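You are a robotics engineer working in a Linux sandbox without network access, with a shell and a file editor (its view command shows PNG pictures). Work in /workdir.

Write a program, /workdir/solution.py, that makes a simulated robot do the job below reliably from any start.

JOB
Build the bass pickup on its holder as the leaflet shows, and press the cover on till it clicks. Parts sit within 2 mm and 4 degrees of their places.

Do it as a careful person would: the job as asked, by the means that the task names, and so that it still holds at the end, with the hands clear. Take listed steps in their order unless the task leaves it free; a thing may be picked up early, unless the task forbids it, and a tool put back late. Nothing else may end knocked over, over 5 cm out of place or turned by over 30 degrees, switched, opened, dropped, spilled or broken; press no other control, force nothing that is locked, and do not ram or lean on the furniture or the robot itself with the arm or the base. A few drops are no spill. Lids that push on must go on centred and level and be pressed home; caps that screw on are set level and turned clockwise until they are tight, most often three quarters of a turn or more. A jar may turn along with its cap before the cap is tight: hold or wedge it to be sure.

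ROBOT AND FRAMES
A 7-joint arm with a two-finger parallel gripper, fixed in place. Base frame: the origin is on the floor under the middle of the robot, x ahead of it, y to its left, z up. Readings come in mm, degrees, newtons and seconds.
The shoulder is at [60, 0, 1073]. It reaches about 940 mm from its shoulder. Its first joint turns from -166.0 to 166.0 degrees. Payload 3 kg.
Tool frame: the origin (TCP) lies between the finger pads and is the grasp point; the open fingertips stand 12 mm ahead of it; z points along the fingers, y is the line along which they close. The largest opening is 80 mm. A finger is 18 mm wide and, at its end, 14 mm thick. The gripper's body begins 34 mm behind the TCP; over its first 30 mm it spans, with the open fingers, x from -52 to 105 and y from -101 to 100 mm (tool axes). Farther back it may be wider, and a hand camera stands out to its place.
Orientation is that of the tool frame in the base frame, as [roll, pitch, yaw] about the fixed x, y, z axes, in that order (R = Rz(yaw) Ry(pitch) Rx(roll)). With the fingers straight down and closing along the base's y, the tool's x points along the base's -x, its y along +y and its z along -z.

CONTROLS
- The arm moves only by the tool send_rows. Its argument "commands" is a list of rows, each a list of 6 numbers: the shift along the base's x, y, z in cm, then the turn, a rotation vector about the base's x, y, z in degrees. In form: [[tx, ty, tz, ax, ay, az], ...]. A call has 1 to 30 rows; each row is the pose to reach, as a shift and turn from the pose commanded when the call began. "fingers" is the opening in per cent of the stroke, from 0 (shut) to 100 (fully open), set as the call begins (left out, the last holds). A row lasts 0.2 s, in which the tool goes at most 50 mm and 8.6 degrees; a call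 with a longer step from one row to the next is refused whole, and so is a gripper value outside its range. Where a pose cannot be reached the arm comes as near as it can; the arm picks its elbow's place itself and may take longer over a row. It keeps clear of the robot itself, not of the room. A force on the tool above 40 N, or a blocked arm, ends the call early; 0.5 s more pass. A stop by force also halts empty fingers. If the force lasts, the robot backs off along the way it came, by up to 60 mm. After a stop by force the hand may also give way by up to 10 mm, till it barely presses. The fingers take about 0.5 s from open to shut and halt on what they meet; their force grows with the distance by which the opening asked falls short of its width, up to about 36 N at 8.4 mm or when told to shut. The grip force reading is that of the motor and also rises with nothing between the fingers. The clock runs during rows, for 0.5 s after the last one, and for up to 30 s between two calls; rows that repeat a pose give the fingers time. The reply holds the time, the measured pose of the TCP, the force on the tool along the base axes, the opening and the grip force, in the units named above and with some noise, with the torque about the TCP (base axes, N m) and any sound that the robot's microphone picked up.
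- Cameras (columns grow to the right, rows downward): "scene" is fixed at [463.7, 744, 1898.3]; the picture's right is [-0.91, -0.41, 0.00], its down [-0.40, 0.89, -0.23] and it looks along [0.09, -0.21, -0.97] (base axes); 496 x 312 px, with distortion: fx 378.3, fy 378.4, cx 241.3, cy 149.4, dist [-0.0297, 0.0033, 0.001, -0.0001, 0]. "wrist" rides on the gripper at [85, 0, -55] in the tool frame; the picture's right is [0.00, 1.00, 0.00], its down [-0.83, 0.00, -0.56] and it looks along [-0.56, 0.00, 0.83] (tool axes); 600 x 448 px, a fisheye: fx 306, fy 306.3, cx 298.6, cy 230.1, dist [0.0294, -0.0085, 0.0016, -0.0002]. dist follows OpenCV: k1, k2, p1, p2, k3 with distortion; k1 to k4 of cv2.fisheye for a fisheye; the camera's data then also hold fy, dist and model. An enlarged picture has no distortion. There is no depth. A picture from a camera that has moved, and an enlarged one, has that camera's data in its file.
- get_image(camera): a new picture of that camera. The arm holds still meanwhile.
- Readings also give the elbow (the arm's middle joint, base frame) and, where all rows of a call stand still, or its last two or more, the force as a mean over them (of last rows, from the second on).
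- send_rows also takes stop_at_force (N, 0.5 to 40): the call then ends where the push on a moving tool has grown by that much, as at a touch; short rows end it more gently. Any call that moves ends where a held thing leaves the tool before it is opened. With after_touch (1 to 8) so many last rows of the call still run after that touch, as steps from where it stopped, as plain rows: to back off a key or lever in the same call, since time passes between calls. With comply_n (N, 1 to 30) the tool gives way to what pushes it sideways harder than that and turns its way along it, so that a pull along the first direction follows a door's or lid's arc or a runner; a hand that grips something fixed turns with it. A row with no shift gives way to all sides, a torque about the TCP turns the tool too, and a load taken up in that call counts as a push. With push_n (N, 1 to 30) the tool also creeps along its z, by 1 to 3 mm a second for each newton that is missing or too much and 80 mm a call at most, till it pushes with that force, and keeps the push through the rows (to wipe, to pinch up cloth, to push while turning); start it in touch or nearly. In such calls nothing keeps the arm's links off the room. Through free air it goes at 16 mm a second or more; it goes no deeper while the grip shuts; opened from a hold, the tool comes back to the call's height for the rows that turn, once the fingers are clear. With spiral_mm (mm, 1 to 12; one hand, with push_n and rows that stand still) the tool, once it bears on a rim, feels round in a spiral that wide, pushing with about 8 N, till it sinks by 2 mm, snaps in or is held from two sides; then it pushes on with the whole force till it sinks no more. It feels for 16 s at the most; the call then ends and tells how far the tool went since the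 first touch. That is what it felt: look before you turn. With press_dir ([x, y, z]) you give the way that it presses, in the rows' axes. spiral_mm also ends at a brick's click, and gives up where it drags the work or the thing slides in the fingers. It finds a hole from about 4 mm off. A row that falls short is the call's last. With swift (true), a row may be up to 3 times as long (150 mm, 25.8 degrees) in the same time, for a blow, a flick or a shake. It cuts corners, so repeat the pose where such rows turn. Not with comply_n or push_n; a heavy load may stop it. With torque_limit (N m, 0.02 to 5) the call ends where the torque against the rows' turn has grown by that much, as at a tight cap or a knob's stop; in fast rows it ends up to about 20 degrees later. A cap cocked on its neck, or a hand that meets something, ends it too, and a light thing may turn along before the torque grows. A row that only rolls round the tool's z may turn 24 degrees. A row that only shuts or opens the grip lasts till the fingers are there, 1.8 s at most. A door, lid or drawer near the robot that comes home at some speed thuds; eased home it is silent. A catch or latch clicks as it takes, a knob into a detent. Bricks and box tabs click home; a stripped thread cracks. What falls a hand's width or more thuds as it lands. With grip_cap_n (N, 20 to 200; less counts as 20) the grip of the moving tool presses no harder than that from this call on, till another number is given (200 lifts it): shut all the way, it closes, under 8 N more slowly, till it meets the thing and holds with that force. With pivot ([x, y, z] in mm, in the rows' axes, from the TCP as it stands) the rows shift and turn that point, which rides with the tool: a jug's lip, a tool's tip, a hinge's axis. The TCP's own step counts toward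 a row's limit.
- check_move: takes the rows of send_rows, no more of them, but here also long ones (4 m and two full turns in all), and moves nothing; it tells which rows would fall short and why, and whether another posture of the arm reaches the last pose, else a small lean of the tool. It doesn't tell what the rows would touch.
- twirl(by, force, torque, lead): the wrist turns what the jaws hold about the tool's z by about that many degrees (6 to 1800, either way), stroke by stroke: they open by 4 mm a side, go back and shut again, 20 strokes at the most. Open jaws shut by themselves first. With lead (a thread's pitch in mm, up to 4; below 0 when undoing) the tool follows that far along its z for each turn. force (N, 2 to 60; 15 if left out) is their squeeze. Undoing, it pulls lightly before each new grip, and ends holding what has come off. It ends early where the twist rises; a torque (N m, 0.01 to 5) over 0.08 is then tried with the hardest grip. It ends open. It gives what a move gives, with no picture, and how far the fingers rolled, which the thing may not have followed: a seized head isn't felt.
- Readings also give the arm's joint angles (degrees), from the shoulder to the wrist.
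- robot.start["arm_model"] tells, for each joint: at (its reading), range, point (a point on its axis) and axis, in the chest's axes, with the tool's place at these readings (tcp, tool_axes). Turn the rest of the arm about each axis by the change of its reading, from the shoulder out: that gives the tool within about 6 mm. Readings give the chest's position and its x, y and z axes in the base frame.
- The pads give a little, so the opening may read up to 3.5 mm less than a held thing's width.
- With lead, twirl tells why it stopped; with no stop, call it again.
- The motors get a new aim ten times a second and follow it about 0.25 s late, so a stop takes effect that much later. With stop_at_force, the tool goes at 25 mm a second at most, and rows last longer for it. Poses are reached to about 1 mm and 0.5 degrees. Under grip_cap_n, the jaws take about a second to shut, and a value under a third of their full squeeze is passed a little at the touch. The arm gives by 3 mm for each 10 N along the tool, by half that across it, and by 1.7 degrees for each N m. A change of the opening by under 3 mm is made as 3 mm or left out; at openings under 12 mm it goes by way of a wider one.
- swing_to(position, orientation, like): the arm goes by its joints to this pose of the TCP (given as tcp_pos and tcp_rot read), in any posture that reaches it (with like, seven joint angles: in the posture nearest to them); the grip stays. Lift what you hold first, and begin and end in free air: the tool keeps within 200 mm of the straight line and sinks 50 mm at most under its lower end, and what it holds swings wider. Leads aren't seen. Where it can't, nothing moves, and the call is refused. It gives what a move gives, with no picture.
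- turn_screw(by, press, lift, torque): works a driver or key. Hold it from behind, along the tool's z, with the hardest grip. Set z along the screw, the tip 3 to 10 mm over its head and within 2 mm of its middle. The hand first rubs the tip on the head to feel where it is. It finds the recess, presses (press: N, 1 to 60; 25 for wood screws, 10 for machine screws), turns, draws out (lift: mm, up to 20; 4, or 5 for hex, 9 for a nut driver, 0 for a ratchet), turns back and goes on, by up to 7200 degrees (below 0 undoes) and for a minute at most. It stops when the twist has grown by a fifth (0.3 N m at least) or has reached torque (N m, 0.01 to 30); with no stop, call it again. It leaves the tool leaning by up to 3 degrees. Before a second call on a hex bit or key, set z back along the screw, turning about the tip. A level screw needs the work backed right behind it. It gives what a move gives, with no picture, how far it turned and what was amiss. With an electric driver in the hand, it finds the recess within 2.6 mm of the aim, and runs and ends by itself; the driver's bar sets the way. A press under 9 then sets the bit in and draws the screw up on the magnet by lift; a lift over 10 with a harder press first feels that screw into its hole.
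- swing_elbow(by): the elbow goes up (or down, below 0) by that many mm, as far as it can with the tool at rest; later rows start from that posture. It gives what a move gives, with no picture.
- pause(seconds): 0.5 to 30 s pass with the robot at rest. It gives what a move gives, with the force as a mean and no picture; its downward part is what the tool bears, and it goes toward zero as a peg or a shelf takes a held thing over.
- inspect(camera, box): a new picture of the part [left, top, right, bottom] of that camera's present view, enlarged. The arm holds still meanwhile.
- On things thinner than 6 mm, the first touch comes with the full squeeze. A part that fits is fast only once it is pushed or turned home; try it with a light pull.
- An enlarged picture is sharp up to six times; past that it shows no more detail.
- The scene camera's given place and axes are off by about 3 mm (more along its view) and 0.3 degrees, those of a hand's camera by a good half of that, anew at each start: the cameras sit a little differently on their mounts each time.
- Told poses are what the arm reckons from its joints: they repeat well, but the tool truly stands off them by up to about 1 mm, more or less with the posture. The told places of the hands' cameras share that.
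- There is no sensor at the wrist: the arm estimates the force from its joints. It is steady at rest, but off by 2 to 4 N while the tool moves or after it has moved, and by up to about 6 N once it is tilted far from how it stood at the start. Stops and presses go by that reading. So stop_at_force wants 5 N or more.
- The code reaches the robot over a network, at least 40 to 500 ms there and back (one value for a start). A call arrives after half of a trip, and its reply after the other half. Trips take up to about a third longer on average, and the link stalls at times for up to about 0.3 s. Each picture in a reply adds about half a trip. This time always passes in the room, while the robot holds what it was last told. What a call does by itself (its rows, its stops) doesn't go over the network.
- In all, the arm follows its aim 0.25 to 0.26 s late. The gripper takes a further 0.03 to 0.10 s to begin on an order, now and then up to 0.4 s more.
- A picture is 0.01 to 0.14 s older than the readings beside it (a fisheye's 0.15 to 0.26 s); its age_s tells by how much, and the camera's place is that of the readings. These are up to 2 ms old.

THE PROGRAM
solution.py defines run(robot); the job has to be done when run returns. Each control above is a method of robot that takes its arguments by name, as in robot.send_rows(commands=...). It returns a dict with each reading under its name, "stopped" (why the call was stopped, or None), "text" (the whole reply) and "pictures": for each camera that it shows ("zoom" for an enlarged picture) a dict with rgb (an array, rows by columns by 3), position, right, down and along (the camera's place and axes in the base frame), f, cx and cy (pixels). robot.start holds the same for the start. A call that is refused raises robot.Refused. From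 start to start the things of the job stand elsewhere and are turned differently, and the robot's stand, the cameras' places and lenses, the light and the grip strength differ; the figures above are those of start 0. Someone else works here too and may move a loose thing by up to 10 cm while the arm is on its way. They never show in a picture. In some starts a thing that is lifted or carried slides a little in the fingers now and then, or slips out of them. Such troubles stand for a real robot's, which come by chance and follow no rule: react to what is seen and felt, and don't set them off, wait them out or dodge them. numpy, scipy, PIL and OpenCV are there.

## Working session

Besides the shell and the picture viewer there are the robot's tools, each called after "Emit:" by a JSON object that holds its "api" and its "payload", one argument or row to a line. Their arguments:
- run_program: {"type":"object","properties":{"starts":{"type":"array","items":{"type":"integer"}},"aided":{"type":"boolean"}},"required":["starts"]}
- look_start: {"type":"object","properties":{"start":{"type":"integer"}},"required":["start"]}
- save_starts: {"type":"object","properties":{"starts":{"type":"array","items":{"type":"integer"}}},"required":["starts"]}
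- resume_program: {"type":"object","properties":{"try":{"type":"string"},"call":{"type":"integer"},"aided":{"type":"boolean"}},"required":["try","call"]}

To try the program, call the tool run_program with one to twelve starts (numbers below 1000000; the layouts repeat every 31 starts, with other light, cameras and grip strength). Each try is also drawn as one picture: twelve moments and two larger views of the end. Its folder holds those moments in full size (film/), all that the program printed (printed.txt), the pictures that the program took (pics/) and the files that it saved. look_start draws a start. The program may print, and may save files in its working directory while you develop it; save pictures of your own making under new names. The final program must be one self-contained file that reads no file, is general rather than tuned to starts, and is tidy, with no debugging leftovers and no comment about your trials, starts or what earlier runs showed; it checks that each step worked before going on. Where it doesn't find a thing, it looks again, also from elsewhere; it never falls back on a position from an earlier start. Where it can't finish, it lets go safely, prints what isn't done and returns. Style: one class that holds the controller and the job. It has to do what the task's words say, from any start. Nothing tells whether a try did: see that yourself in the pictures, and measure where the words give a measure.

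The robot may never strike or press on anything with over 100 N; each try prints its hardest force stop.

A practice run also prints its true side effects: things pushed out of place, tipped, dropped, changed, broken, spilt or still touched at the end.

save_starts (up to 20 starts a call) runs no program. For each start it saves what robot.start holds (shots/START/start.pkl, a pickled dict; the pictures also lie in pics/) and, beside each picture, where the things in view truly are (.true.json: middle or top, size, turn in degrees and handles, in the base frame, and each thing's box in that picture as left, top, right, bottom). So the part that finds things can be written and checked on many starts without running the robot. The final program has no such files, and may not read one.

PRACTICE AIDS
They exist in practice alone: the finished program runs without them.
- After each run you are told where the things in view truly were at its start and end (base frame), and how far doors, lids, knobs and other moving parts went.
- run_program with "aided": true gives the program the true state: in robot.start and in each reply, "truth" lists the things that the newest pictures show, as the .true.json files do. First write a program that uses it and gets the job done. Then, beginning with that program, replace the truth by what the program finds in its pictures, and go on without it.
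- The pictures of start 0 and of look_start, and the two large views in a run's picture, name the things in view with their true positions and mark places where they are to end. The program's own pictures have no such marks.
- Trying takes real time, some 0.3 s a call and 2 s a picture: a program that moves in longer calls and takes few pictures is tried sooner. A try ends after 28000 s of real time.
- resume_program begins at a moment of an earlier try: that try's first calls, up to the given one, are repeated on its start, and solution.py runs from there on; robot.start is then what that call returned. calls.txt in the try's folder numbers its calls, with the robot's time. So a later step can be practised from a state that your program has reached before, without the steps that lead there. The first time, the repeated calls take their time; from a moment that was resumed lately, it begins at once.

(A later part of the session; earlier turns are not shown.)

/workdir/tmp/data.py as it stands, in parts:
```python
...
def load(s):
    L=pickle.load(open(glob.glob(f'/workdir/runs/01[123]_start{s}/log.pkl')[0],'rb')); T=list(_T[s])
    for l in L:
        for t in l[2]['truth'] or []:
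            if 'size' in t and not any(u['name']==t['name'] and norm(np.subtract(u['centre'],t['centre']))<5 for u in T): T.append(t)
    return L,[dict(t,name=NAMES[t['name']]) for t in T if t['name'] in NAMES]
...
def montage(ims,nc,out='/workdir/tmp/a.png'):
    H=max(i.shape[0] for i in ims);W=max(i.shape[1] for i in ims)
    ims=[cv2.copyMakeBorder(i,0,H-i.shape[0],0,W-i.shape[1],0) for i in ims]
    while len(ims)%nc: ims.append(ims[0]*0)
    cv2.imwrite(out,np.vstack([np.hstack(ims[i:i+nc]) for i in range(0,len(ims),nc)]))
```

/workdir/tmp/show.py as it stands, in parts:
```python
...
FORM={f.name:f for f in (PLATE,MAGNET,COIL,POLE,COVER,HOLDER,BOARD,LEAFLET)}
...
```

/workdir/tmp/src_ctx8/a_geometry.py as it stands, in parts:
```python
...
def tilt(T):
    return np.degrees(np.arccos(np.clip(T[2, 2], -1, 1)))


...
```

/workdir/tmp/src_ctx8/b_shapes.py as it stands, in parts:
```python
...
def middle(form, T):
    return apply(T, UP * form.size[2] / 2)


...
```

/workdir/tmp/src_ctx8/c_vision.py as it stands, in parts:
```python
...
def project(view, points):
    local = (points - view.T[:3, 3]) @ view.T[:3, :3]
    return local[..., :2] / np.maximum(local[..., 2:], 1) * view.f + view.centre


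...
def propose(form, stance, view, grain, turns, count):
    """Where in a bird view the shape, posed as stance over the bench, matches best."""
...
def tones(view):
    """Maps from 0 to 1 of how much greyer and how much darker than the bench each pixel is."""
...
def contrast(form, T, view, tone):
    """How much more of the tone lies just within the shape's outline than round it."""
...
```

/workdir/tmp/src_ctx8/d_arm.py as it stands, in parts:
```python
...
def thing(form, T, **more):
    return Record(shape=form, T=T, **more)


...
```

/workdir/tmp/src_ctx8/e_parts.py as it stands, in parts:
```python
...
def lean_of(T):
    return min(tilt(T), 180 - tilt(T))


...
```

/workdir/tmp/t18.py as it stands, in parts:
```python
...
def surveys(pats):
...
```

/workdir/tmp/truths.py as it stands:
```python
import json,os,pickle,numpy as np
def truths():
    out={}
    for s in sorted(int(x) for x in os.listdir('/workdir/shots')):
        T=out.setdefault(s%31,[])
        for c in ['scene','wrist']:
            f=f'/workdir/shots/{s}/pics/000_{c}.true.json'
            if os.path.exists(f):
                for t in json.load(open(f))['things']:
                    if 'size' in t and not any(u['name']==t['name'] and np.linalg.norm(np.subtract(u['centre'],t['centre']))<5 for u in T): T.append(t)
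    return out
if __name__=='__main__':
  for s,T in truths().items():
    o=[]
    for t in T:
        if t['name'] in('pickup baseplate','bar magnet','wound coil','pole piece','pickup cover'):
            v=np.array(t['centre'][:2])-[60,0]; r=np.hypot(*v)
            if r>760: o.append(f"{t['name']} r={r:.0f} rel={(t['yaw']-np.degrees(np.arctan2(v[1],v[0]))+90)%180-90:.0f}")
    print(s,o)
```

```bash
cd /workdir; grep -n -E "REFUSED|!!|survey|plan st|TOOK|SITS" runs/037_start225/log.txt | cut -c1-330
```

```text
10:34 survey v3 cove[639.3 491.1 900.0 h157.4 t0.0]0.32 pole[337.7 545.0 909.0 h0.0 t0.0]0.36 pole[295.6 536.0 909.0 h0.0 t0.0]0.35 pole[292.7 443.2 900.0 h0.0 t0.0]0.30 pole[465.8 608.3 903.0 h0.0 t0.0]0.13 coil[555.8 662.8 900.0 h18.4 t0.1]0.28 magn[283.7 597.7 917.0 h89.9 t0.0]0.40 base[378.7 668.0 909.0 h148.0 t0.0]0.24
12:34 plan st1 baseplate ('[397.0 656.5 925.0 h-32.0 t170.0]', 'w', 16.9, 'p', 10, 2.0, 26.9)
18:51 plan st2 baseplate ('[344.6 695.6 925.7 h17.6 t165.0]', 'w', 3, 'p', 6, 1.6, 13)
24:94 TOOK baseplate w 1.9
25:94 !! put_down baseplate
31:108 plan st3 baseplate ('[597.6 563.6 917.3 h-5.1 t152.0]', 'w', 16.9, 'p', 28, 2.3, 26.9)
36:116 plan st4 baseplate ('[599.0 563.9 916.9 h-5.4 t160.1]', 'w', 16.9, 'p', 20, 2.0, 26.9)
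41:152 TOOK baseplate w 16.0
50:170 SITS baseplate True
52:170 plan st5 magnet ('[283.8 597.8 932.1 h-90.1 t160.0]', 'w', 12.5, 'p', 20, 1.2, 22.5)
58:180 plan st6 magnet ('[284.0 597.7 930.8 h-90.4 t160.9]', 'w', 12.5, 'p', 19, 0.9, 22.5)
63:210 TOOK magnet w 11.6
73:228 SITS magnet True
75:228 plan st7 coil ('[554.5 662.4 915.1 h18.4 t160.0]', 'w', 25, 'p', 20, 1.5, 35)
84:244 plan st8 coil ('[554.2 662.4 915.4 h18.3 t159.8]', 'w', 25, 'p', 20, 0.9, 35)
89:286 TOOK coil w 24.3
99:310 SITS coil True
101:310 plan st9 pole piece ('[336.1 545.0 934.5 h-0.1 t152.0]', 'w', 9.5, 'p', 28, 1.0, 19.5)
102:310   REFUSED [336.1 519.  989.5] [-180.   -28.    -0.1] like [ 145.4   61.5  -87.   122.2   49.9   48.9 -144. ] from [ 118.    75.4  -88.4   96.7   67.4   67.9 -156.1] it found no way there; nothing moved
104:310 !! Trying again: the arm cannot take the planned posture.
111:332 survey v29 cove[638.9 490.3 900.0 h157.4 t0.0]0.32 pole[337.2 544.4 909.0 h0.0 t0.0]0.35 pole[295.0 535.5 909.0 h-0.0 t0.0]0.33 pole[292.1 442.5 900.0 h0.0 t0.0]0.30 pole[465.4 607.7 903.0 h0.0 t0.0]0.12
113:332 plan st11 pole piece ('[338.8 544.8 934.5 h-165.1 t152.0]', 'w', 9.5, 'p', 28, 1.1, 19.5)
118:346 plan st12 pole piece ('[339.7 545.5 934.6 h-150.1 t152.0]', 'w', 9.5, 'p', 28, 0.7, 19.5)
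123:376 TOOK pole piece w 8.0
132:393 SITS pole piece True
134:393 plan st13 pole piece ('[296.4 536.3 934.5 h-150.1 t152.0]', 'w', 9.5, 'p', 28, 0.7, 19.5)
138:402 plan st14 pole piece ('[297.9 536.5 934.7 h-150.1 t152.0]', 'w', 9.5, 'p', 28, 0.5, 19.5)
143:429 TOOK pole piece w 7.8
154:446 SITS pole piece True
156:446 plan st15 pole piece ('[292.8 443.9 925.5 h-120.1 t152.0]', 'w', 9.5, 'p', 28, 0.9, 19.5)
161:455 plan st16 pole piece ('[294.0 444.6 924.8 h-105.1 t152.0]', 'w', 9.5, 'p', 28, 0.5, 19.5)
166:478 TOOK pole piece w 8.0
177:508 SITS pole piece True
179:508 plan st17 pole piece ('[465.4 610.7 925.8 h-90.1 t180.0]', 'w', 9.5, 'p', 0, 1.9, 19.5)
184:521 plan st18 pole piece None
185:521 !! Trying again: the pole piece cannot be reached.
190:546 survey v53 cove[639.0 490.8 900.0 h157.5 t0.0]0.33 pole[465.3 515.0 903.0 h0.0 t0.0]0.11
192:546 plan st20 pole piece ('[465.3 513.4 928.5 h89.9 t152.0]', 'w', 9.5, 'p', 28, 1.0, 19.5)
197:558 plan st21 pole piece ('[467.5 521.6 935.0 h0.5 t155.6]', 'w', 9.5, 'p', -24, 5.6, 14.5)
207:595 !! Trying again: the fingers missed the pole piece.
210:608 survey v60 cove[639.0 490.5 900.0 h157.4 t0.0]0.31 pole[461.4 515.6 906.0 h-0.0 t0.0]0.10
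212:608 plan st23 pole piece ('[461.4 517.2 931.5 h-90.1 t152.0]', 'w', 9.5, 'p', 28, 1.4, 19.5)
219:624 plan st24 pole piece None
220:624 !! Trying again: the pole piece cannot be reached.
225:650 survey v66 cove[639.5 490.8 900.0 h157.4 t0.1]0.34 pole[381.9 544.2 900.0 h-0.0 t0.0]0.07
227:650 plan st26 pole piece ('[377.3 544.2 925.5 h-0.1 t152.0]', 'w', 9.5, 'p', 28, 1.4, 19.5)
233:666 plan st27 pole piece ('[376.2 543.3 915.2 h-179.0 t153.0]', 'w', 9.5, 'p', -27, 2.7, 19.5)
242:700 TOOK pole piece w 8.0
243:700 !! put_down pole piece
254:719 plan st28 pole piece ('[449.5 662.1 925.5 h-0.1 t152.0]', 'w', 9.5, 'p', 28, 0.9, 19.5)
259:728 plan st29 pole piece ('[447.3 662.9 925.2 h-0.1 t152.0]', 'w', 9.5, 'p', 28, 0.6, 19.5)
264:752 TOOK pole piece w 8.0
273:769 SITS pole piece True
275:769 plan st30 cover ('[638.2 491.5 923.3 h-22.6 t160.0]', 'w', 30.8, 'p', 20, 1.3, 40.8)
279:776 plan st31 cover ('[639.3 491.5 923.1 h-22.6 t160.0]', 'w', 30.8, 'p', 20, 1.2, 40.8)
288:811 TOOK cover w 29.9
297:829 SITS cover True
301:840 !! The pickup is built, and its cover has clicked home.
302:843 !! built 8 real 1905s cpu 324s views 86
```

```bash
cd /workdir; sed -n 176,242p runs/037_start225/log.txt | cut -c1-220; cat tmp/show.py
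```

```text
508  fit#44 rest pole v[50] 0.78 [474.1 563.3 930.5 h-0.1 t0.0] d [-0.9  0.7 -0.4  0.  -0.1 -0.1] E [0.1 0.3 0.1]
508 SITS pole piece True
508 -- advance 6
508 plan st17 pole piece ('[465.4 610.7 925.8 h-90.1 t180.0]', 'w', 9.5, 'p', 0, 1.9, 19.5)
515   swing [467.3 580.8 988.3 h-47.9 t164.8] [ 56  30   2  91 -18  54 -65] off [-1.  1.] room [50. 50.]
517   swing [439.4 610.7 980.8 h-90.1 t180.0] [ 58  35   0  81   0  64 -32] off [-2.  3.] room [50. 50.]
520   swing [491.4 610.6 980.8 h-90.1 t180.0] [ 55  42   0  70   0  68 -35] off [-2.  3.] room [35. 35.]
521  fit#45 rest pole v[51, 52] 0.62 [452.7 603.5 916.8 h-4.4 t89.5] d [  4.1 -12.7  13.8 -89.5   0.2  -0.3] E [-41.5   7.2 -23.1]
521 plan st18 pole piece None
521 !! Trying again: the pole piece cannot be reached.
536   swing [510.9 576.5 1032.7 h-133.5 t177.8] [ 62  39 -15  69  11  76   0] off [ 0. -0.] room [50. 50.]
538   swing [522.1 549.8 1095.2 h-176.0 t175.4] [ 70  36 -33  68  23  82  35] off [-1.  1.] room [50. 50.]
539   swing [522.3 527.1 1176.5 h143.6 t169.2] [ 79  34 -50  68  36  88  70] off [-1.  1.] room [50. 50.]
541   swing [510.7 502.9 1270.9 h104.9 t160.0] [ 88  31 -68  67  48  94 105] off [-0.  0.] room [50. 50.]
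546 survey v53 cove[639.0 490.8 900.0 h157.5 t0.0]0.33 pole[465.3 515.0 903.0 h0.0 t0.0]0.11
546 -- advance 6
546 plan st20 pole piece ('[465.3 513.4 928.5 h89.9 t152.0]', 'w', 9.5, 'p', 28, 1.0, 19.5)
553   swing [532.7 528.7 1131.6 h97.3 t151.3] [ 86  28 -54  89  52  68 102] off [ 2. -3.] room [50. 50.]
554   swing [491.3 513.4 983.5 h89.9 t152.0] [ 84  24 -40 110  56  41  99] off [-1.  1.] room [50. 50.]
557   swing [439.3 513.5 983.5 h89.9 t152.0] [ 90  18 -40 119  54  35 102] off [ 5. -5.] room [50. 50.]
558  fit#46 rest pole v[57, 58] 0.53 [452.1 521.5 923.6 h82.5 t87.4] d [  6.4  13.3  20.6  86.8 -13.   14.7] E [-40.4  -6.8 -16. ]
558 plan st21 pole piece ('[467.5 521.6 935.0 h0.5 t155.6]', 'w', 9.5, 'p', -24, 5.6, 14.5)
576   swing [431.9 538.6 995.8 h140.1 t154.3] [ 87  21 -38 111  48  46  62] off [ 2. -3.] room [50. 50.]
578   swing [428.5 551.3 1009.4 h-174.2 t156.8] [ 79  22 -30 104  41  55  24] off [ 3. -3.] room [50. 50.]
580   swing [431.4 552.0 1025.8 h-131.0 t159.2] [ 70  24 -23  96  33  65 -15] off [ 2. -2.] room [50. 50.]
582   swing [439.6 546.9 1005.0 h-87.9 t159.9] [ 63  28 -15  91  28  71 -56] off [ 2. -2.] room [50. 50.]
584   swing [451.5 536.7 987.6 h-44.6 t158.4] [ 55  32  -8  85  23  77 -97] off [-0.  0.] room [50. 50.]
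586   swing [467.5 521.6 975.0 h0.5 t155.6] [  47   36    0   79   18   82 -139] off [-0.  0.] room [50. 50.]
590   feel left 0.1 F [-1.4 -0.1  1. ]
591  fit#47 rest pole v[58, 59] 0.56 [452.0 521.7 924.1 h0.6 t87.2] d [-0.1  0.2  0.5  0.  -0.2 -0.1] E [  6.3 -40.3 -15.4]
593   feel left 1.2 F [-2.2  0.1  4. ]
595 !! Trying again: the fingers missed the pole piece.
600   swing [399.9 538.7 1177.7 h39.0 t175.2] [  82   12  -27   90    6   75 -165] off [-2.  3.] room [50. 50.]
602   swing [369.0 503.2 1270.9 h74.9 t160.0] [ 117  -11  -55  102   -5   65 -192] off [ 2. -2.] room [50. 50.]
608 survey v60 cove[639.0 490.5 900.0 h157.4 t0.0]0.31 pole[461.4 515.6 906.0 h-0.0 t0.0]0.10
608 -- advance 6
608 plan st23 pole piece ('[461.4 517.2 931.5 h-90.1 t152.0]', 'w', 9.5, 'p', 28, 1.4, 19.5)
615   swing [378.3 518.2 1239.5 h33.4 t167.6] [ 111    2  -53   96   -2   71 -154] off [ 2. -2.] room [50. 50.]
617   swing [393.1 532.3 1178.9 h-7.3 t169.4] [ 103   15  -48   89    1   78 -117] off [ 1. -1.] room [50. 50.]
619   swing [413.7 534.9 1092.3 h-47.9 t162.4] [ 95  29 -44  83   5  84 -79] off [ 2. -2.] room [50. 50.]
620   swing [435.4 517.2 986.5 h-90.1 t152.0] [ 86  43 -40  77   8  91 -42] off [ 3. -5.] room [50. 50.]
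623   swing [487.4 517.1 986.5 h-90.1 t152.0] [ 79  50 -40  65  10  94 -46] off [ 0. -0.] room [35. 34.]
624  fit#48 rest pole v[64, 65] 0.48 [458.4 508.1 909.0 h-179.3 t90.0] d [  7.5  -2.9   3.  -90.   -0.3  -0. ] E [ 53.9  13.1 -31. ]
624 plan st24 pole piece None
624 !! Trying again: the pole piece cannot be reached.
638   swing [492.0 512.8 989.5 h-45.3 t156.4] [ 59  44 -11  63   1  96 -84] off [ 1. -2.] room [24. 25.]
640   swing [498.5 518.3 1069.6 h-4.9 t164.7] [  38   38   19   62   -9   96 -122] off [-1.  2.] room [50. 50.]
642   swing [502.9 504.4 1209.8 h38.3 t175.1] [  17   33   48   62  -19   96 -159] off [-1.  1.] room [50. 50.]
644   swing [589.0 502.7 1270.9 h74.9 t160.0] [   1   46   78   57  -41   86 -195] off [0. 2.] room [50. 50.]
650 survey v66 cove[639.5 490.8 900.0 h157.4 t0.1]0.34 pole[381.9 544.2 900.0 h-0.0 t0.0]0.07
650 -- advance 6
650 plan st26 pole piece ('[377.3 544.2 925.5 h-0.1 t152.0]', 'w', 9.5, 'p', 28, 1.4, 19.5)
658   swing [455.8 615.4 1126.0 h57.8 t163.6] [  22   35   53   78  -42   71 -159] off [-1.  2.] room [50. 50.]
660   swing [393.0 596.5 1023.0 h34.4 t155.3] [  42   24   27   99  -41   56 -123] off [-2.  2.] room [50. 50.]
662   swing [377.3 518.2 980.5 h-0.1 t152.0] [ 63  12   0 121 -40  41 -88] off [-2.  2.] room [50. 50.]
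665   swing [377.4 570.2 980.5 h-0.1 t152.0] [ 65  19   0 110 -37  45 -89] off [ 1. -1.] room [50. 50.]
666  fit#49 rest pole v[70, 71] 0.85 [373.1 543.2 904.5 h0.4 t90.0] d [-8.8 -1.   4.5 -1.1 90.   0.8] E [-0.4  0.4 -0.5]
666 plan st27 pole piece ('[376.2 543.3 915.2 h-179.0 t153.0]', 'w', 9.5, 'p', -27, 2.7, 19.5)
682   swing [377.4 564.2 975.5 h-39.3 t152.3] [ 66  19  -1 112 -37  44 -53] off [-1.  1.] room [50. 50.]
684   swing [377.4 559.1 970.4 h-73.7 t152.5] [ 65  19  -1 113 -38  43 -17] off [-0.  0.] room [50. 50.]
686   swing [377.2 553.8 965.3 h-105.6 t152.6] [ 65  18   0 114 -38  42  19] off [-0.  0.] room [50. 50.]
688   swing [376.8 548.6 960.2 h-140.0 t152.8] [ 64  18   0 115 -39  41  56] off [ 0. -0.] room [50. 50.]
689   swing [376.2 543.3 955.2 h-179.0 t153.0] [ 63  18   0 117 -39  40  92] off [ 1. -1.] room [50. 50.]
693   feel left -0.6 F [-0.6 -0.5  0.5]
694  fit#50 rest pole v[71, 72] 0.93 [392.2 543.6 904.7 h179.9 t90.0] d [-0.1 -0.   0.2 -0.  -0.   0.1] E [ 0.3 -0.4 -0.3]
696   feel left 0.1 F [-0.3 -0.4  0.8]
700 TOOK pole piece w 8.0
# show.py run ncols scale fit... (vN = plain view)
from data import *
FORM={f.name:f for f in (PLATE,MAGNET,COIL,POLE,COVER,HOLDER,BOARD,LEAFLET)}
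def loadrun(r):
    d=pickle.load(open(glob.glob(f'/workdir/runs/{r}/log.pkl')[0],'rb'))
    def view(k):
        v=d['views'][k]; V=make_view(v['rgb'],v['T'],v['f'],v['centre'],hand(v['tool'],v['opening'])[:2]); V.tool=v['tool']; V.opening=v['opening']; return V
    return d,view
def label(im,t): cv2.putText(im,t,(5,20),0,.6,(0,0,255),2); return im
if __name__=='__main__':
    d,view=loadrun(sys.argv[1]); sc=float(sys.argv[3]); ims=[]
    for a in sys.argv[4:]:
        if a[0]=='v': ims.append(label(draw(view(int(a[1:])),[],sc),a)); continue
        im=None
        for n,col in zip(a.split('+'),[(255,0,255),(0,255,0),(255,255,0)]):
            f=d['log'][int(n)]; v=view(f['views'][-1])
            im=draw(v,[(FORM[f['name']],f['T'])],sc,im,col,[thing(FORM[n_],T) for n_,T in f['covers']])
        ims.append(label(im,a))
    montage(ims,int(sys.argv[2]))
def restore(d,k):
    st=d['states'][k]
    class R: Refused=RuntimeError; start=d['start']
    B=PickupBuilder(R); mk=lambda L:[thing(FORM[n],T,eye=e,score=1) for n,T,e in L]
    B.fixtures,B.built,B.loose,B.joints=mk(st['fixtures']),mk(st['built']),mk(st['loose']),st['joints']; B.tool=B.aim=tool_poses(B.arm,B.joints)[0]; return B
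def nearest(B,q,bodies):
    c=np.einsum("nkij,kj->nki",link_frames(B.arm,q)[:,B.arm.links,:3],B.arm.centres)[0]
    D=np.array([distance(c,b)-B.arm.radii for b in bodies]); i,k=np.unravel_index(D.argmin(),D.shape)
    return f'{bodies[i].shape.name} ball{k} link{B.arm.links[k]} {D.min():.0f} at {c[k].round()}'
```

```bash
cd /workdir/tmp; python show.py 037_start225 3 0.85 v55 45 46 47 48 v68
```

```text
(no output)
```

View /workdir/tmp/a.png

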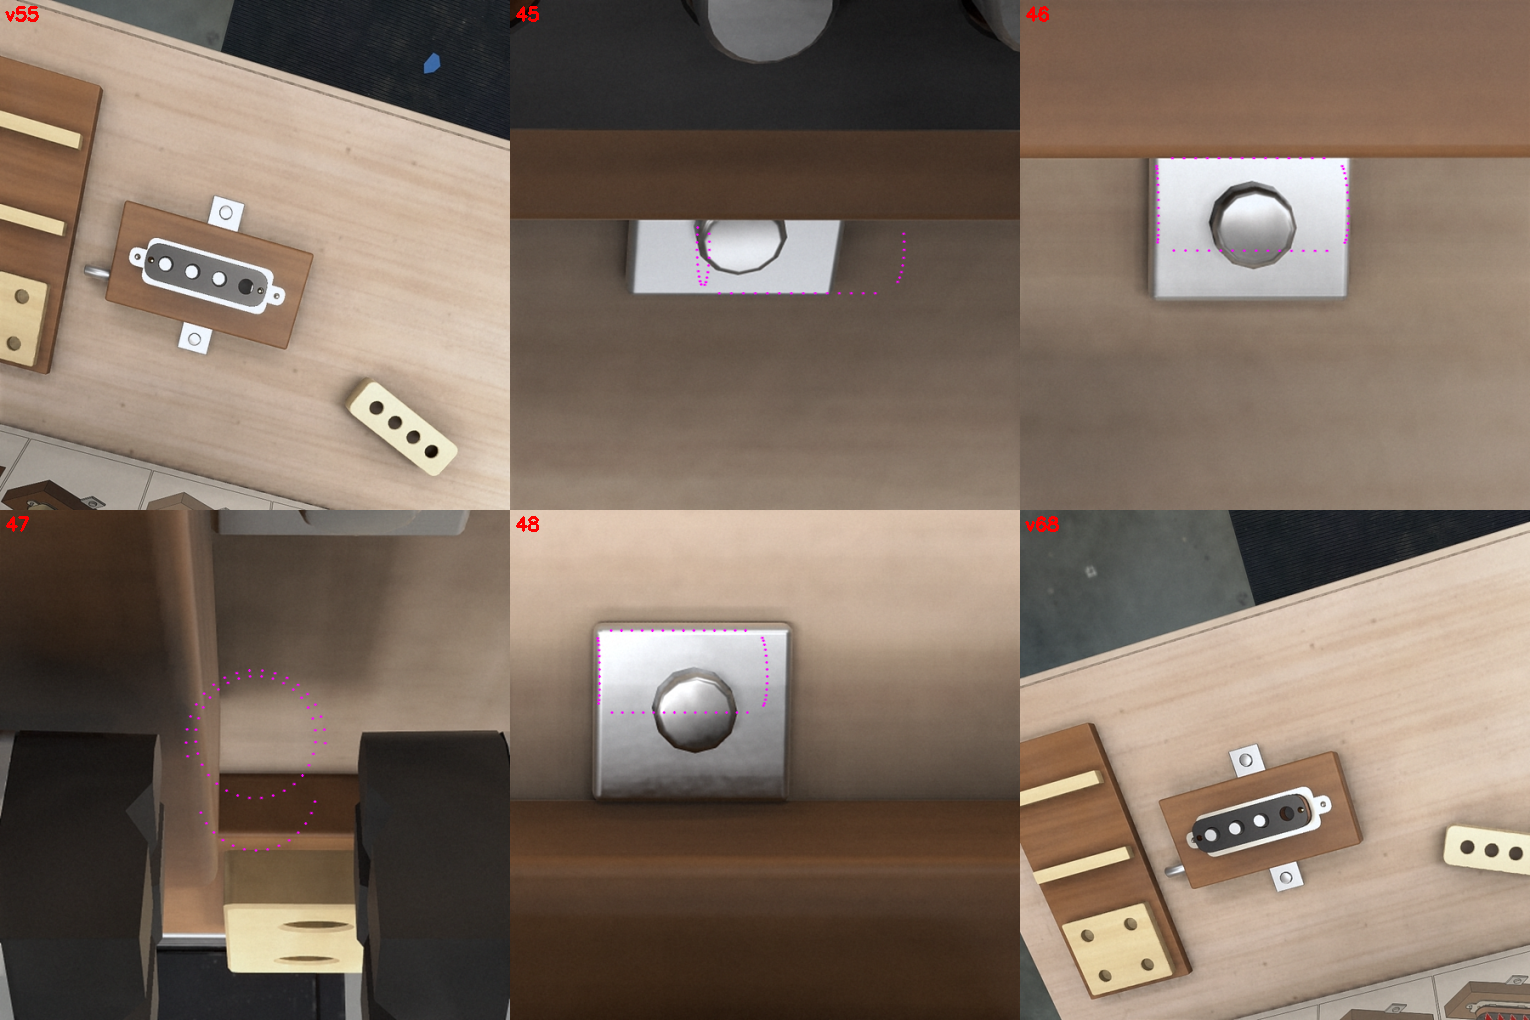

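```bash
cd /workdir/tmp; cat t18.py; cat t12.py; cat data.py | head -60
```

```text
# survey benchmark
from show import *
import re
cv2.setNumThreads(1)
def surveys(pats):
  for pat in pats:
    for p in sorted(glob.glob(f'/workdir/runs/{pat}/log.pkl')):
        r=p.split('/')[-2]; d,view=loadrun(r)
        if 'states' not in d: continue
        ks=[int(k) for k in re.findall(r'survey v(\d+)',open(p.replace('.pkl','.txt')).read())]; ss=[i for i,s in enumerate(d['states']) if s['what']=='survey']
        for k,i in zip(ks,ss):
            B=restore(d,i); vs=[view(k+j) for j in range(4)]
            for v in vs: v.covers+=B.fixtures[2:]
            truth={}
            for j in range(4):
                for t in d['views'][k+j]['truth'] or []:
                    if t['name'] in NAMES and 'centre' in t and all(norm(np.subtract(t['centre'],b.T[:3,3])[:2])>3 or b.shape.name!=NAMES[t['name']] for b in B.built): truth[tuple(np.round(t['centre']))]=NAMES[t['name']]
            yield r,k,B,bird_view(vs,B.work_area(),330,180,0.5),truth
if __name__=='__main__':
    n=bad=0
    for r,k,B,bird,truth in surveys(sys.argv[1:]):
        found=find_parts(bird,B.fixtures,B.built,[]); n+=1; msg=[]
        for c,name in truth.items():
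            if name not in KINDS or FORM[name] not in ORDER[len(B.built):]: continue
            if not any(f.shape.name==name and norm((middle(f.shape,f.T)-c)[:2])<10 for f in found):
                form=FORM[name]; C=candidates_for(form,bird,B.fixtures+B.built+[f for f in found if f.shape is not form and form in (POLE,MAGNET) and f.shape is not POLE],[])
                rank=[(i,round(float(f.score),3)) for i,f in enumerate(C) if norm((middle(form,f.T)-c)[:2])<10][:1]
                msg.append(f"{name[:4]}{[int(x) for x in c]} rank{rank} vs {[(int(f.T[0,3]),int(f.T[1,3]),round(float(f.score),2)) for f in found if f.shape is form][-1:]}")
        if msg: bad+=1; print(r,f'v{k}','b%d'%len(B.built),*msg,flush=True)
    print(n,bad)
from show import *
from multiprocessing import Pool
cv2.setNumThreads(1)
NM={'baseplate':'pickup baseplate','magnet':'bar magnet','coil':'wound coil','pole piece':'pole piece','cover':'pickup cover'}
def cases(run):
    d,view=loadrun(run); return [(run,i) for i,f in enumerate(d['log']) if f.get('rough') and f['name'] in sys.argv[1].split(',')]
def one(c):
    run,i=c; d,view=loadrun(run); f=d['log'][i]; form=FORM[f['name']]; vs=[view(k) for k in f['views']]
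    covers=[thing(FORM[n],T) for n,T in f['covers']]; part=thing(form,f['start'],eye=f['eye']); t=time.process_time()
    r=fit_resting(part,vs,covers,True)
    C=[np.array(t_['centre']) for t_ in d['views'][f['views'][-1]]['truth'] or [] if t_['name']==NM[form.name] and 'centre' in t_]
    e=lambda T:min([norm(middle(form,T)-x) for x in C],default=99)
    return c,form.name,f['score'],e(f['T']),r.score,e(r.T),tilt(r.T),e(f['start']),time.process_time()-t
if __name__=='__main__':
    cs=sum([cases(os.path.basename(r)) for pat in sys.argv[2:] for r in sorted(glob.glob(f'/workdir/runs/{pat}'))],[]); R=[]
    for r in Pool(2).imap(one,cs):
        R.append(r)
        if r[3]>2.9 or r[5]>2.9 or r[4]<KINDS[r[1]].sure: print(r[0],r[1],'old %.2f e%.1f new %.2f e%.1f t%.0f start%.0f %.0fs'%r[2:],flush=True)
    print(len(R),'mean time',np.mean([r[-1] for r in R]))
import sys,pickle,glob,json,time,os
sys.path.insert(0,'/workdir/tmp')
for f in sorted(glob.glob('/workdir/src/[a-f]_*.py')): exec(compile(open(f).read(),f,'exec'))
from truths import truths
NAMES={'pickup baseplate':'baseplate','bar magnet':'magnet','wound coil':'coil','pole piece':'pole piece','pickup cover':'cover','leaflet':'leaflet','pickup parts board':'parts board'}
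def toview(z):
    T=np.eye(4); T[:3,:3]=Rotation.from_matrix(np.array([z['right'],z['down'],z['along']]).T).as_matrix(); T[:3,3]=z['position']
    return make_view(z['rgb'],T,z['f'],(z['cx'],z['cy']))
_T=truths()
def load(s):
    L=pickle.load(open(glob.glob(f'/workdir/runs/01[123]_start{s}/log.pkl')[0],'rb')); T=list(_T[s])
    for l in L:
        for t in l[2]['truth'] or []:
            if 'size' in t and not any(u['name']==t['name'] and norm(np.subtract(u['centre'],t['centre']))<5 for u in T): T.append(t)
    return L,[dict(t,name=NAMES[t['name']]) for t in T if t['name'] in NAMES]
def draw(v,items,sc=1,im=None,col=(255,0,255),covers=()):
    if im is None: im=cv2.resize(np.clip(v.rgb,0,255).astype('u1')[:,:,::-1],None,fx=sc,fy=sc,interpolation=cv2.INTER_CUBIC if sc>1 else cv2.INTER_AREA)
    for m,T in items:
        P,D,_=outline(m,T,v,covers); uv=(project(v,P)+.5)*sc-.5
        for u in uv: cv2.circle(im,(int(u[0]*16),int(u[1]*16)),11,col,-1,cv2.LINE_AA,4)
    return im
def montage(ims,nc,out='/workdir/tmp/a.png'):
    H=max(i.shape[0] for i in ims);W=max(i.shape[1] for i in ims)
    ims=[cv2.copyMakeBorder(i,0,H-i.shape[0],0,W-i.shape[1],0) for i in ims]
    while len(ims)%nc: ims.append(ims[0]*0)
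    cv2.imwrite(out,np.vstack([np.hstack(ims[i:i+nc]) for i in range(0,len(ims),nc)]))
```

```bash
cd /workdir; grep -n -B12 -A14 "slipped" runs/037_start226/log.txt | cut -c1-200; grep -n -B14 -A12 "not seated" runs/037_start221/log.txt | cut -c1-200
```

```text
174-524   swing [712.5 401.7 977.4 h-122.3 t170.0] [ 31  40   0  76   5  55 -30] off [-0.  0.] room [32. 31.]
175-525  fit#52 rest cove v[53, 54] 0.44 [691.2 413.5 899.4 h57.8 t0.1] d [ 2.   1.7 -0.6 -0.   0.1  0.2] E [ 0.8 -0.4 -0.9]
176-525 plan st18 cover ('[690.8 413.0 921.7 h-122.2 t169.9]', 'w', 30.8, 'p', -10, 1.4, 40.8)
177-552   swing [690.8 413.0 961.7 h-122.2 t169.9] [ 32  38   0  82   6  51 -29] off [-0.  1.] room [41. 40.]
178-556    sent [  0.   0. -22.] err [ 0.3 -0.4  0.4] q [ 32  41   1  83   5  48 -28] room 28 F [-0.3  0.6 -0.9]
179-556   feel left 0.4 F [-0.3  0.6 -0.9]
180-557  fit#53 rest cove v[54, 55] 0.41 [691.0 413.0 899.9 h-122.1 t0.0] d [ 0.5  0.1  0.5  0.  -0.1  0. ] E [ 1.4 -0.3 -0.4]
181-560    sent [-0.2 -0.5 -1.5] err [ 0.3  0.  -0.6] q [ 32  41   1  83   5  47 -28] room 27 F [-0.6  1.  -1. ]
182-560   feel left -0.6 F [-0.6  1.  -1. ]
183-561    sent [0. 0. 0.] err [ 0.4  0.  -0.6] q [ 32  41   1  83   5  47 -28] room 27 F [-0.5  1.1 -1. ]
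184-563 TOOK cover w 30.0
185-563   stop [617.6 431.1 982. ] F [-0.4 -0.4 -0.4] w 0.0 ing left the tool
186:565 !! Trying again: the part slipped out of the fingers.
187-570   swing [385.0 501.8 1028.6 h-60.0 t160.0] [ 62  17   0 101 -18  73 -51] off [-2.  2.] room [50. 50.]
188-573   swing [430.0 527.8 1028.6 h-60.0 t160.0] [ 60  25   0  90 -18  76 -54] off [-1.  1.] room [50. 50.]
189-574  fit#54 rest pole v[56, 57] 0.87 [436.2 462.5 928.8 h0.2 t0.0] d [-0.7 -0.1 -1.8  0.1  0.1 -0. ] E [-0.9 -0.5 -1.7]
190-574 SITS pole piece True
191-577   swing [455.4 499.1 1079.0 h-111.4 t165.9] [ 69  21 -16  89  -6  78 -15] off [-2.  2.] room [50. 50.]
192-578   swing [475.0 471.3 1139.9 h-160.0 t174.7] [ 78  17 -33  89   5  80  25] off [-0.  0.] room [50. 50.]
193-580   swing [492.1 440.7 1204.9 h152.2 t173.6] [ 88  13 -51  88  16  82  64] off [ 3. -3.] room [50. 50.]
194-582   swing [509.9 403.9 1268.5 h105.2 t160.0] [ 98   9 -68  87  28  84 104] off [-2.  2.] room [50. 50.]
195-588 survey v58 cove[618.8 439.0 900.0 h96.4 t0.0]0.36
196-588 -- advance 7
197-588 plan st20 cover ('[618.9 438.4 922.4 h96.4 t170.0]', 'w', 30.8, 'p', 10, 0.9, 40.8)
198-592   swing [644.7 441.3 977.4 h96.4 t170.0] [ 64  42 -40  81  39  65 100] off [ 0. -0.] room [50. 50.]
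199-595   swing [593.0 435.5 977.3 h96.4 t170.0] [ 71  33 -40  95  35  58 101] off [0. 0.] room [50. 50.]
200-596  fit#55 rest cove v[62, 63] 0.46 [619.0 436.3 897.7 h96.3 t0.1] d [-2.7  0.1 -2.3  0.  -0.1 -0.1] E [-0.7  0.1 -2.6]
34-115 plan st4 magnet ('[588.9 538.6 915.2 h4.3 t160.0]', 'w', 12.5, 'p', 20, 0.7, 22.5)
35-135   swing [588.9 538.6 955.2 h4.3 t160.0] [  48   36    0   87  -20   43 -124] off [-2.  3.] room [50. 48.]
36-140   feel left 0.0 F [-0.2  1.   0.4]
37-141  fit#8 rest magn v[14, 15] 0.76 [589.3 538.8 901.2 h4.4 t1.1] d [ 0.3  0.2  1.1 -0.4 -0.9  0.1] E [ 0.2 -0.2  1.2]
38-143   feel left -0.1 F [0.7 1.1 1.4]
39-147 TOOK magnet w 11.0
40-148   swing [516.5 434.0 962.7 h-0.2 t160.0] [  45   16    0  118  -26   34 -114] off [-2.  2.] room [50. 50.]
41-150  fit#9 held magn v[16] 0.82 [516.8 434.3 946.4 h-0.1 t1.4] d [-0.5  0.1 -1.4  0.   1.3  0. ] E [-0.2  0.3 -0.6]
42-150  fit#10 _fit base v[16] 0.67 [514.8 462.3 921.3 h179.9 t0.0] d [-1.9  0.3  0.2 -0.   0.   0.1] E [-0.2  0.3 -0.6]
43-154  fit#11 held magn v[17] 0.78 [514.7 462.9 931.6 h-0.1 t0.2] d [-0.  0.  0.  0. -0. -0.] E [-0.3 -0.1 -0.4]
44-154  fit#12 _fit base v[16, 17] 0.57 [514.8 462.2 921.8 h179.9 t0.1] d [ 0.1 -0.1  0.5 -0.1  0.1  0. ] E [-0.1  0.2 -0.1]
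45-167   lined [-0.05, -0.49, 0.07, 0.24, 0.11, -0.07] calls 7
46-168   feel left 0.9 F [0.1 3.  2.5]
47-174  fit#13 rest magn v[18] 0.92 [516.2 461.9 924.8 h-0.1 t1.6] d [ 1.4 -0.3  1.  -0.1  1.5 -0. ] E [ 1.3 -0.1  0.8]
48:174 !! not seated magnet
49-174 -- advance 1
50-174 plan st5 magnet ('[516.5 462.0 939.9 h-0.1 t161.6]', 'w', 12.5, 'p', 18, 0.6, 22.5)
51-176   swing [516.5 436.0 995.0 h-0.1 t161.6] [  46   14    0  116  -21   39 -119] off [-4.  5.] room [50. 50.]
52-178   swing [516.6 488.0 994.8 h-0.1 t161.6] [  49   20    0  107  -21   43 -117] off [-2.  2.] room [50. 50.]
53-180  fit#14 rest magn v[19, 20] 0.75 [515.4 462.0 924.6 h-0.1 t0.0] d [-0.9  0.  -0.2  0.2 -1.5 -0. ] E [ 0.4 -0.   0.6]
54-180 plan st6 magnet ('[515.3 462.0 939.7 h-0.1 t160.0]', 'w', 12.5, 'p', 20, 0.5, 22.5)
55-198   swing [515.3 462.0 979.7 h-0.1 t160.0] [  48   17    0  113  -24   38 -115] off [-1.  1.] room [50. 50.]
56-201   feel left -0.0 F [-0.6  1.7  1.9]
57-202  fit#15 rest magn v[20, 21] 0.80 [515.2 461.9 924.1 h-0.1 t0.0] d [-0.2 -0.1 -0.5  0.  -0.   0. ] E [ 0.2 -0.1  0.1]
58-205   feel left 0.2 F [2.  1.7 2. ]
59-208 TOOK magnet w 11.2
60-209   swing [514.7 434.2 963.4 h-0.0 t160.1] [  45   16    0  118  -26   34 -115] off [-2.  2.] room [50. 50.]
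```

```bash
cd /workdir/tmp; cat > t20.py <<'E'
from t18 import *
ims=[]
for r,k,B,bird,truth in surveys(['037_start225']):
    known=B.fixtures+B.built
    grey,dark=tones(bird); tone=grey*(1-dark)
    c=np.array([383,543,905.])
    out=[]
    for stance, grain, step, tries in KINDS[POLE.name].searches:
        for i,(T,score) in enumerate(propose(POLE,stance,bird,grain,range(0,180,step),tries)):
            if norm((middle(POLE,T)-c)[:2])<10: out.append((i,int(tilt(T)),round(float(score),2),round(float(contrast(POLE,T,bird,tone)),2),round(gap(thing(POLE,T),known),1),(middle(POLE,T)-c)[:2].round()))
    print(k,out)
    u,v=project(bird,c).astype(int); ims.append(cv2.resize(np.clip(bird.rgb[v-60:v+60,u-60:u+60,::-1],0,255).astype('u1'),None,fx=2.5,fy=2.5))
montage(ims,5)
E
python t20.py
```

```text
3 [(6, 89, 0.36, 0.51, np.float64(3.4), array([-1., -2.])), (8, 89, 0.35, 0.48, np.float64(3.4), array([-1.,  3.])), (38, 89, 0.3, 0.06, np.float64(2.4), array([-0., -6.])), (81, 89, 0.27, 0.25, np.float64(2.4), array([ 4., -7.]))]
29 [(10, 89, 0.35, 0.47, np.float64(4.5), array([-2., -3.])), (28, 89, 0.31, 0.46, np.float64(4.5), array([-2.,  2.])), (30, 89, 0.3, 0.04, np.float64(3.5), array([-1., -7.])), (49, 89, 0.29, 0.28, np.float64(3.4), array([ 3., -8.]))]
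53 [(56, 0, 0.21, 0.78, np.float64(11.1), array([-4.,  0.])), (13, 89, 0.34, 0.48, np.float64(3.5), array([-1., -3.])), (17, 89, 0.33, 0.42, np.float64(2.8), array([-1.,  3.])), (34, 89, 0.3, 0.27, np.float64(3.4), array([ 3., -8.])), (113, 89, 0.27, 0.01, np.float64(4.5), array([-2., -7.]))]
60 [(36, 89, 0.31, 0.32, np.float64(5.9), array([-4., -3.])), (81, 89, 0.28, 0.36, np.float64(0.5), array([ 2., -3.]))]
66 [(17, 0, 0.27, 0.6, np.float64(8.3), array([-1.,  1.])), (57, 0, 0.2, 0.68, np.float64(-0.1), array([7., 3.])), (38, 89, 0.3, 0.31, np.float64(3.6), array([-2.,  2.])), (47, 89, 0.29, 0.03, np.float64(5.8), array([-4.,  6.])), (50, 89, 0.29, 0.18, np.float64(5.9), array([-4., -5.]))]
```

View /workdir/tmp/a.png

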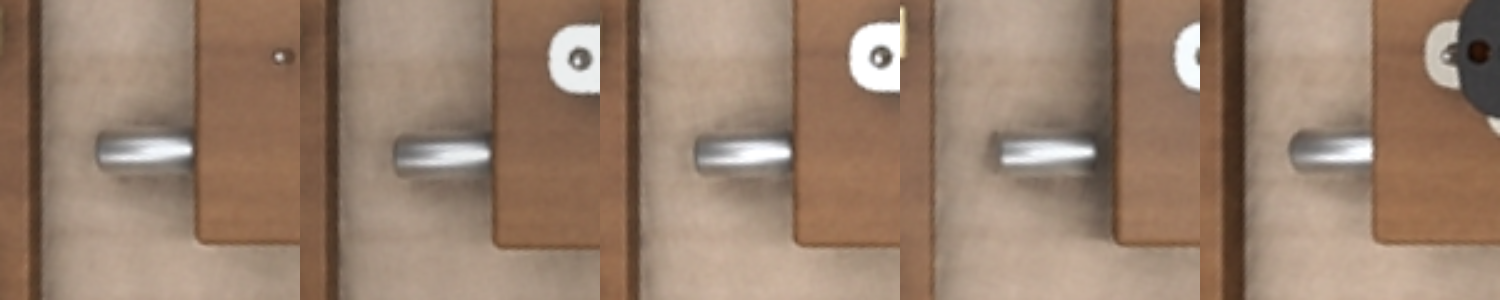

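```bash
cd /workdir/tmp; cat > t21.py <<'E'
from show import *
NM={'baseplate':'pickup baseplate','magnet':'bar magnet','coil':'wound coil','pole piece':'pole piece','cover':'pickup cover'}
R={}
for pat in sys.argv[1:]:
  for p in sorted(glob.glob(f'/workdir/runs/{pat}/log.pkl')):
    r=p.split('/')[-2]; d=pickle.load(open(p,'rb'))
    for i,f in enumerate(d['log']):
        if f.get('rough'):
            form=FORM[f['name']]
            C=[np.array(t['centre']) for k in f['views'] for t in d['views'][k]['truth'] or [] if t['name']==NM[form.name] and 'centre' in t]
            e=min([norm(middle(form,f['T'])-x) for x in C],default=99)
            R.setdefault((form.name,'lying' if lean_of(f['T'])>45 else 'up','true' if e<6 else 'false'),[]).append((round(f['score'],2),r[-3:]))
for k,v in sorted(R.items()):
    v=sorted(v); print(k,len(v),v[:6] if k[2]=='true' else v[::-1][:8])
E
python t21.py '02[89]*' '03[1-7]*'
```

```text
('baseplate', 'up', 'false') 13 [(0.56, '106'), (0.36, '120'), (0.34, '120'), (0.34, '120'), (0.32, '120'), (0.32, '120'), (0.3, '120'), (0.3, '120')]
('baseplate', 'up', 'true') 46 [(0.3, '173'), (0.45, '222'), (0.47, '121'), (0.49, '225'), (0.51, '160'), (0.52, '210')]
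('coil', 'up', 'false') 1 [(0.03, '173')]
('coil', 'up', 'true') 55 [(0.39, '213'), (0.42, '194'), (0.42, '210'), (0.43, '217'), (0.45, '165'), (0.45, '170')]
('cover', 'up', 'true') 55 [(0.38, '164'), (0.4, '210'), (0.41, '209'), (0.42, '222'), (0.43, '169'), (0.44, '224')]
('magnet', 'lying', 'true') 2 [(0.58, '213'), (0.85, '121')]
('magnet', 'up', 'false') 6 [(0.86, '194'), (0.75, '194'), (0.75, '106'), (0.61, '215'), (0.43, '105'), (0.33, '169')]
('magnet', 'up', 'true') 51 [(0.5, '173'), (0.53, '105'), (0.53, '169'), (0.59, '105'), (0.6, '121'), (0.64, '227')]
('pole piece', 'lying', 'false') 19 [(np.float32(0.74), '186'), (0.62, '225'), (np.float32(0.61), '186'), (0.57, '194'), (0.53, '225'), (0.49, '186'), (0.48, '225'), (0.43, '217')]
('pole piece', 'lying', 'true') 8 [(0.65, '213'), (0.67, '113'), (0.74, '223'), (0.78, '194'), (0.8, '194'), (0.81, '213')]
('pole piece', 'up', 'false') 1 [(0.43, '186')]
('pole piece', 'up', 'true') 160 [(np.float32(0.52), '215'), (0.59, '215'), (0.6, '207'), (0.61, '159'), (0.62, '207'), (0.62, '215')]
```

```bash
cd /workdir; for f in $(grep -l "slipped" runs/*/printed.txt); do d=$(dirname $f); echo "$d: $(grep -c slipped $f)"; [ -f $d/log.txt ] && grep -B6 "slipped" $d/log.txt | grep -E "TOOK|stop" | cut -c1-150; done; ls runs | wc -l; ls runs | sed 's/.*start//' | sort -nu | tr '\n' ' '
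```

```text
runs/020_start120: 1
261 TOOK coil w 24.2
261   stop [585.1 466.4 960.1] F [-1.2  1.4  0.7] w 0.0 ing left the tool
runs/028_start120: 1
62 TOOK baseplate w 15.8
62   stop [539.6 484.8 966.9] F [ 1.5  2.5 -0.1] w 0.0 ing left the tool
runs/030_start205: 1
runs/036_start209: 1
197   stop [421.7 546.8 970.9] F [-0.7  1.  -0.6] w 0.0 row 3: the held thing left the tool
runs/037_start226: 1
563 TOOK cover w 30.0
563   stop [617.6 431.1 982. ] F [-0.4 -0.4 -0.4] w 0.0 ing left the tool
138
0 1 2 3 4 5 6 7 8 9 10 11 12 13 14 15 16 17 18 19 20 21 22 23 24 25 26 27 28 29 30 41 44 48 49 53 54 55 65 68 70 73 81 89 93 99 100 104 105 106 113 120 121 125 126 159 160 164 165 169 170 171 172 173 186 187 188 189 193 194 197 205 207 208 209 210 211 212 213 215 216 217 218 219 220 221 222 223 224 225 226 227 228 
```

```bash
cd /workdir/tmp; grep -n -E "fit#|survey|!!|stop" ../runs/028_start120/log.txt | head -24 | cut -c1-170
```

```text
4:26 survey v3 cove[769.5 597.8 900.0 h144.9 t0.0]0.34 pole[381.7 555.4 909.0 h0.0 t0.0]0.37 pole[400.2 380.5 900.0 h-0.0 t0.0]0.34 pole[395.8 592.7 904.7 h23.5 t90.0]0.1
9:41  fit#0 rest base v[7, 8] 0.68 [584.5 429.9 899.8 h-0.6 t2.5] d [ 2.6 -0.3 -0.3 -1.4 -1.9  0.1] E [ 0.1  0.5 -0.1]
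13:56  fit#1 rest base v[8, 9] 0.46 [584.1 429.9 900.0 h-0.6 t1.6] d [-0.4  0.1  0.3  0.9 -0.7 -0. ] E [0.  0.2 0.1]
16:62   stop [539.6 484.8 966.9] F [ 1.5  2.5 -0.1] w 0.0 ing left the tool
17:63 !! Trying again: the part slipped out of the fingers.
19:74 survey v10 cove[770.2 598.5 900.1 h144.9 t0.1]0.30 pole[399.7 381.3 900.0 h-0.0 t0.0]0.33 pole[381.8 556.0 909.0 h-0.0 t0.0]0.20 pole[598.0 533.3 900.0 h-0.0 t0.0]0
24:88  fit#2 rest base v[14, 15] 0.30 [489.3 672.5 899.3 h0.1 t0.0] d [17.9 -1.2 -0.8  0.  -0.  -0.1] E [-38.8 231.7  -0.6]
25:88 !! Trying again: the baseplate is not where it was.
28:106 survey v16 cove[768.5 598.1 900.0 h144.8 t0.0]0.32 pole[380.7 556.2 909.0 h0.0 t0.0]0.35 pole[399.2 381.1 900.0 h-0.0 t0.0]0.34 pole[596.9 533.0 900.0 h-0.0 t0.0]0
33:122  fit#3 rest base v[20, 21] 0.29 [819.2 676.3 905.1 h0.2 t0.0] d [3.2 1.3 5.1 0.  0.  0.2] E [290.  235.4   5.2]
34:122 !! Trying again: the baseplate is not where it was.
36:136 survey v22 cove[768.7 598.0 900.1 h144.9 t0.1]0.33 pole[381.5 555.6 909.0 h0.0 t0.0]0.38 pole[400.1 381.2 900.0 h0.0 t0.0]0.28 pole[597.4 533.0 900.0 h0.0 t0.0]0.2
43:153  fit#4 rest base v[26, 27] 0.20 [737.8 488.3 923.9 h102.3 t0.0] d [ 12.1 -17.5   9.9  -0.    0.   -1.1] E [214.1  -1.6  24. ]
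44:153 !! Trying again: the baseplate is not where it was.
46:173 survey v28 cove[768.5 598.0 900.0 h144.9 t0.1]0.30 pole[380.7 555.6 909.0 h0.0 t0.0]0.34 pole[399.2 380.4 900.0 h-0.0 t0.0]0.21 pole[394.2 594.3 904.7 h25.3 t90.0]
51:190  fit#5 rest base v[32, 33] 0.27 [567.7 678.9 896.6 h0.1 t0.0] d [ 1.1  4.5 -3.4  0.  -0.  -0.1] E [118.1 210.1  -3.3]
52:190 !! Trying again: the baseplate is not where it was.
54:210 survey v34 cove[768.0 598.1 900.0 h144.9 t0.1]0.34 pole[380.6 555.7 909.0 h0.0 t0.0]0.36 pole[399.1 380.8 900.0 h-0.0 t0.0]0.33 pole[596.6 532.8 900.0 h0.0 t0.0]0.
59:226  fit#6 rest base v[38, 39] 0.30 [544.2 678.7 897.5 h0.1 t0.0] d [ 2.6  5.3 -2.5  0.  -0.  -0. ] E [ 14.5 237.8  -2.4]
60:226 !! Trying again: the baseplate is not where it was.
62:242 survey v40 cove[769.2 599.0 900.0 h144.9 t0.1]0.31 pole[399.6 381.2 900.0 h0.0 t0.0]0.35 pole[597.4 533.5 900.0 h-0.0 t0.0]0.13 pole[394.6 594.9 904.7 h-155.9 t90.
67:256  fit#7 rest base v[44, 45] 0.34 [782.5 678.0 903.5 h-0.1 t20.0] d [20.8 11.1  3.4 19.   6.4  0. ] E [158.9 306.4   3.1]
69:256 !! Trying again: the baseplate cannot be reached.
71:275 survey v46 cove[768.2 598.8 900.0 h144.9 t0.0]0.34 pole[380.4 556.3 909.0 h0.0 t0.0]0.35 pole[399.2 381.3 900.0 h-0.0 t0.0]0.29 pole[393.8 595.1 904.7 h25.5 t90.0]
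```

```bash
cd /workdir/tmp; python show.py 028_start120 3 0.8 v12 v18 v24; tail -5 ../runs/030_start205/printed.txt
```

```text
Trying again: the part slipped out of the fingers.
The pickup is built, and its cover has clicked home.
```

View /workdir/tmp/a.png

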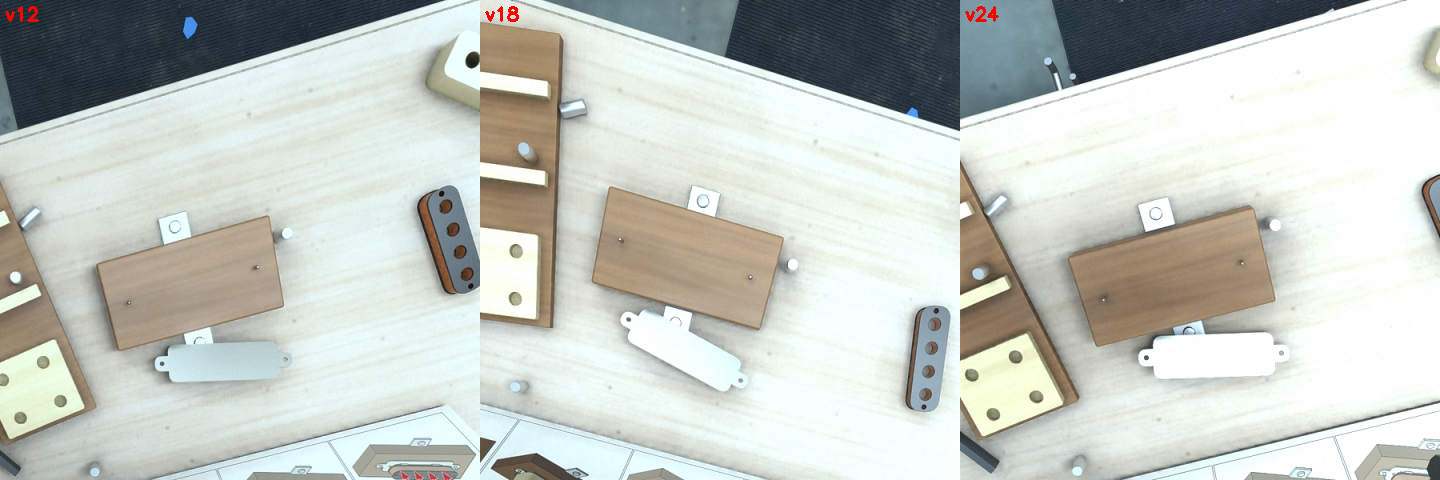

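```bash
cd /workdir; awk 'length>120{print FILENAME":"FNR": "length}' src/*.py; cat src/*.py > tmp/all.py; python -m pyflakes tmp/all.py 2>&1 | head; python - <<'E'
import re,ast
s=open('/workdir/tmp/all.py').read()
names=set(re.findall(r'def (\w+)',s))|set(re.findall(r'^([A-Z_]+) =',s,re.M))
for n in sorted(names):
    if len(re.findall(r'\b'+n+r'\b',s))<2: print('unused',n)
for n in 'suppress cache heappop heappush chain cycle islice product re'.split():
    print(n,len(re.findall(r'\b'+n+r'\b',s)),end=' ')
E
```

```text
src/b_shapes.py:66: 121
src/e_parts.py:37: 121
python3.13: No module named pyflakes
unused __init__
suppress 4 cache 2 heappop 3 heappush 3 chain 2 cycle 5 islice 6 product 13 re 2 
```

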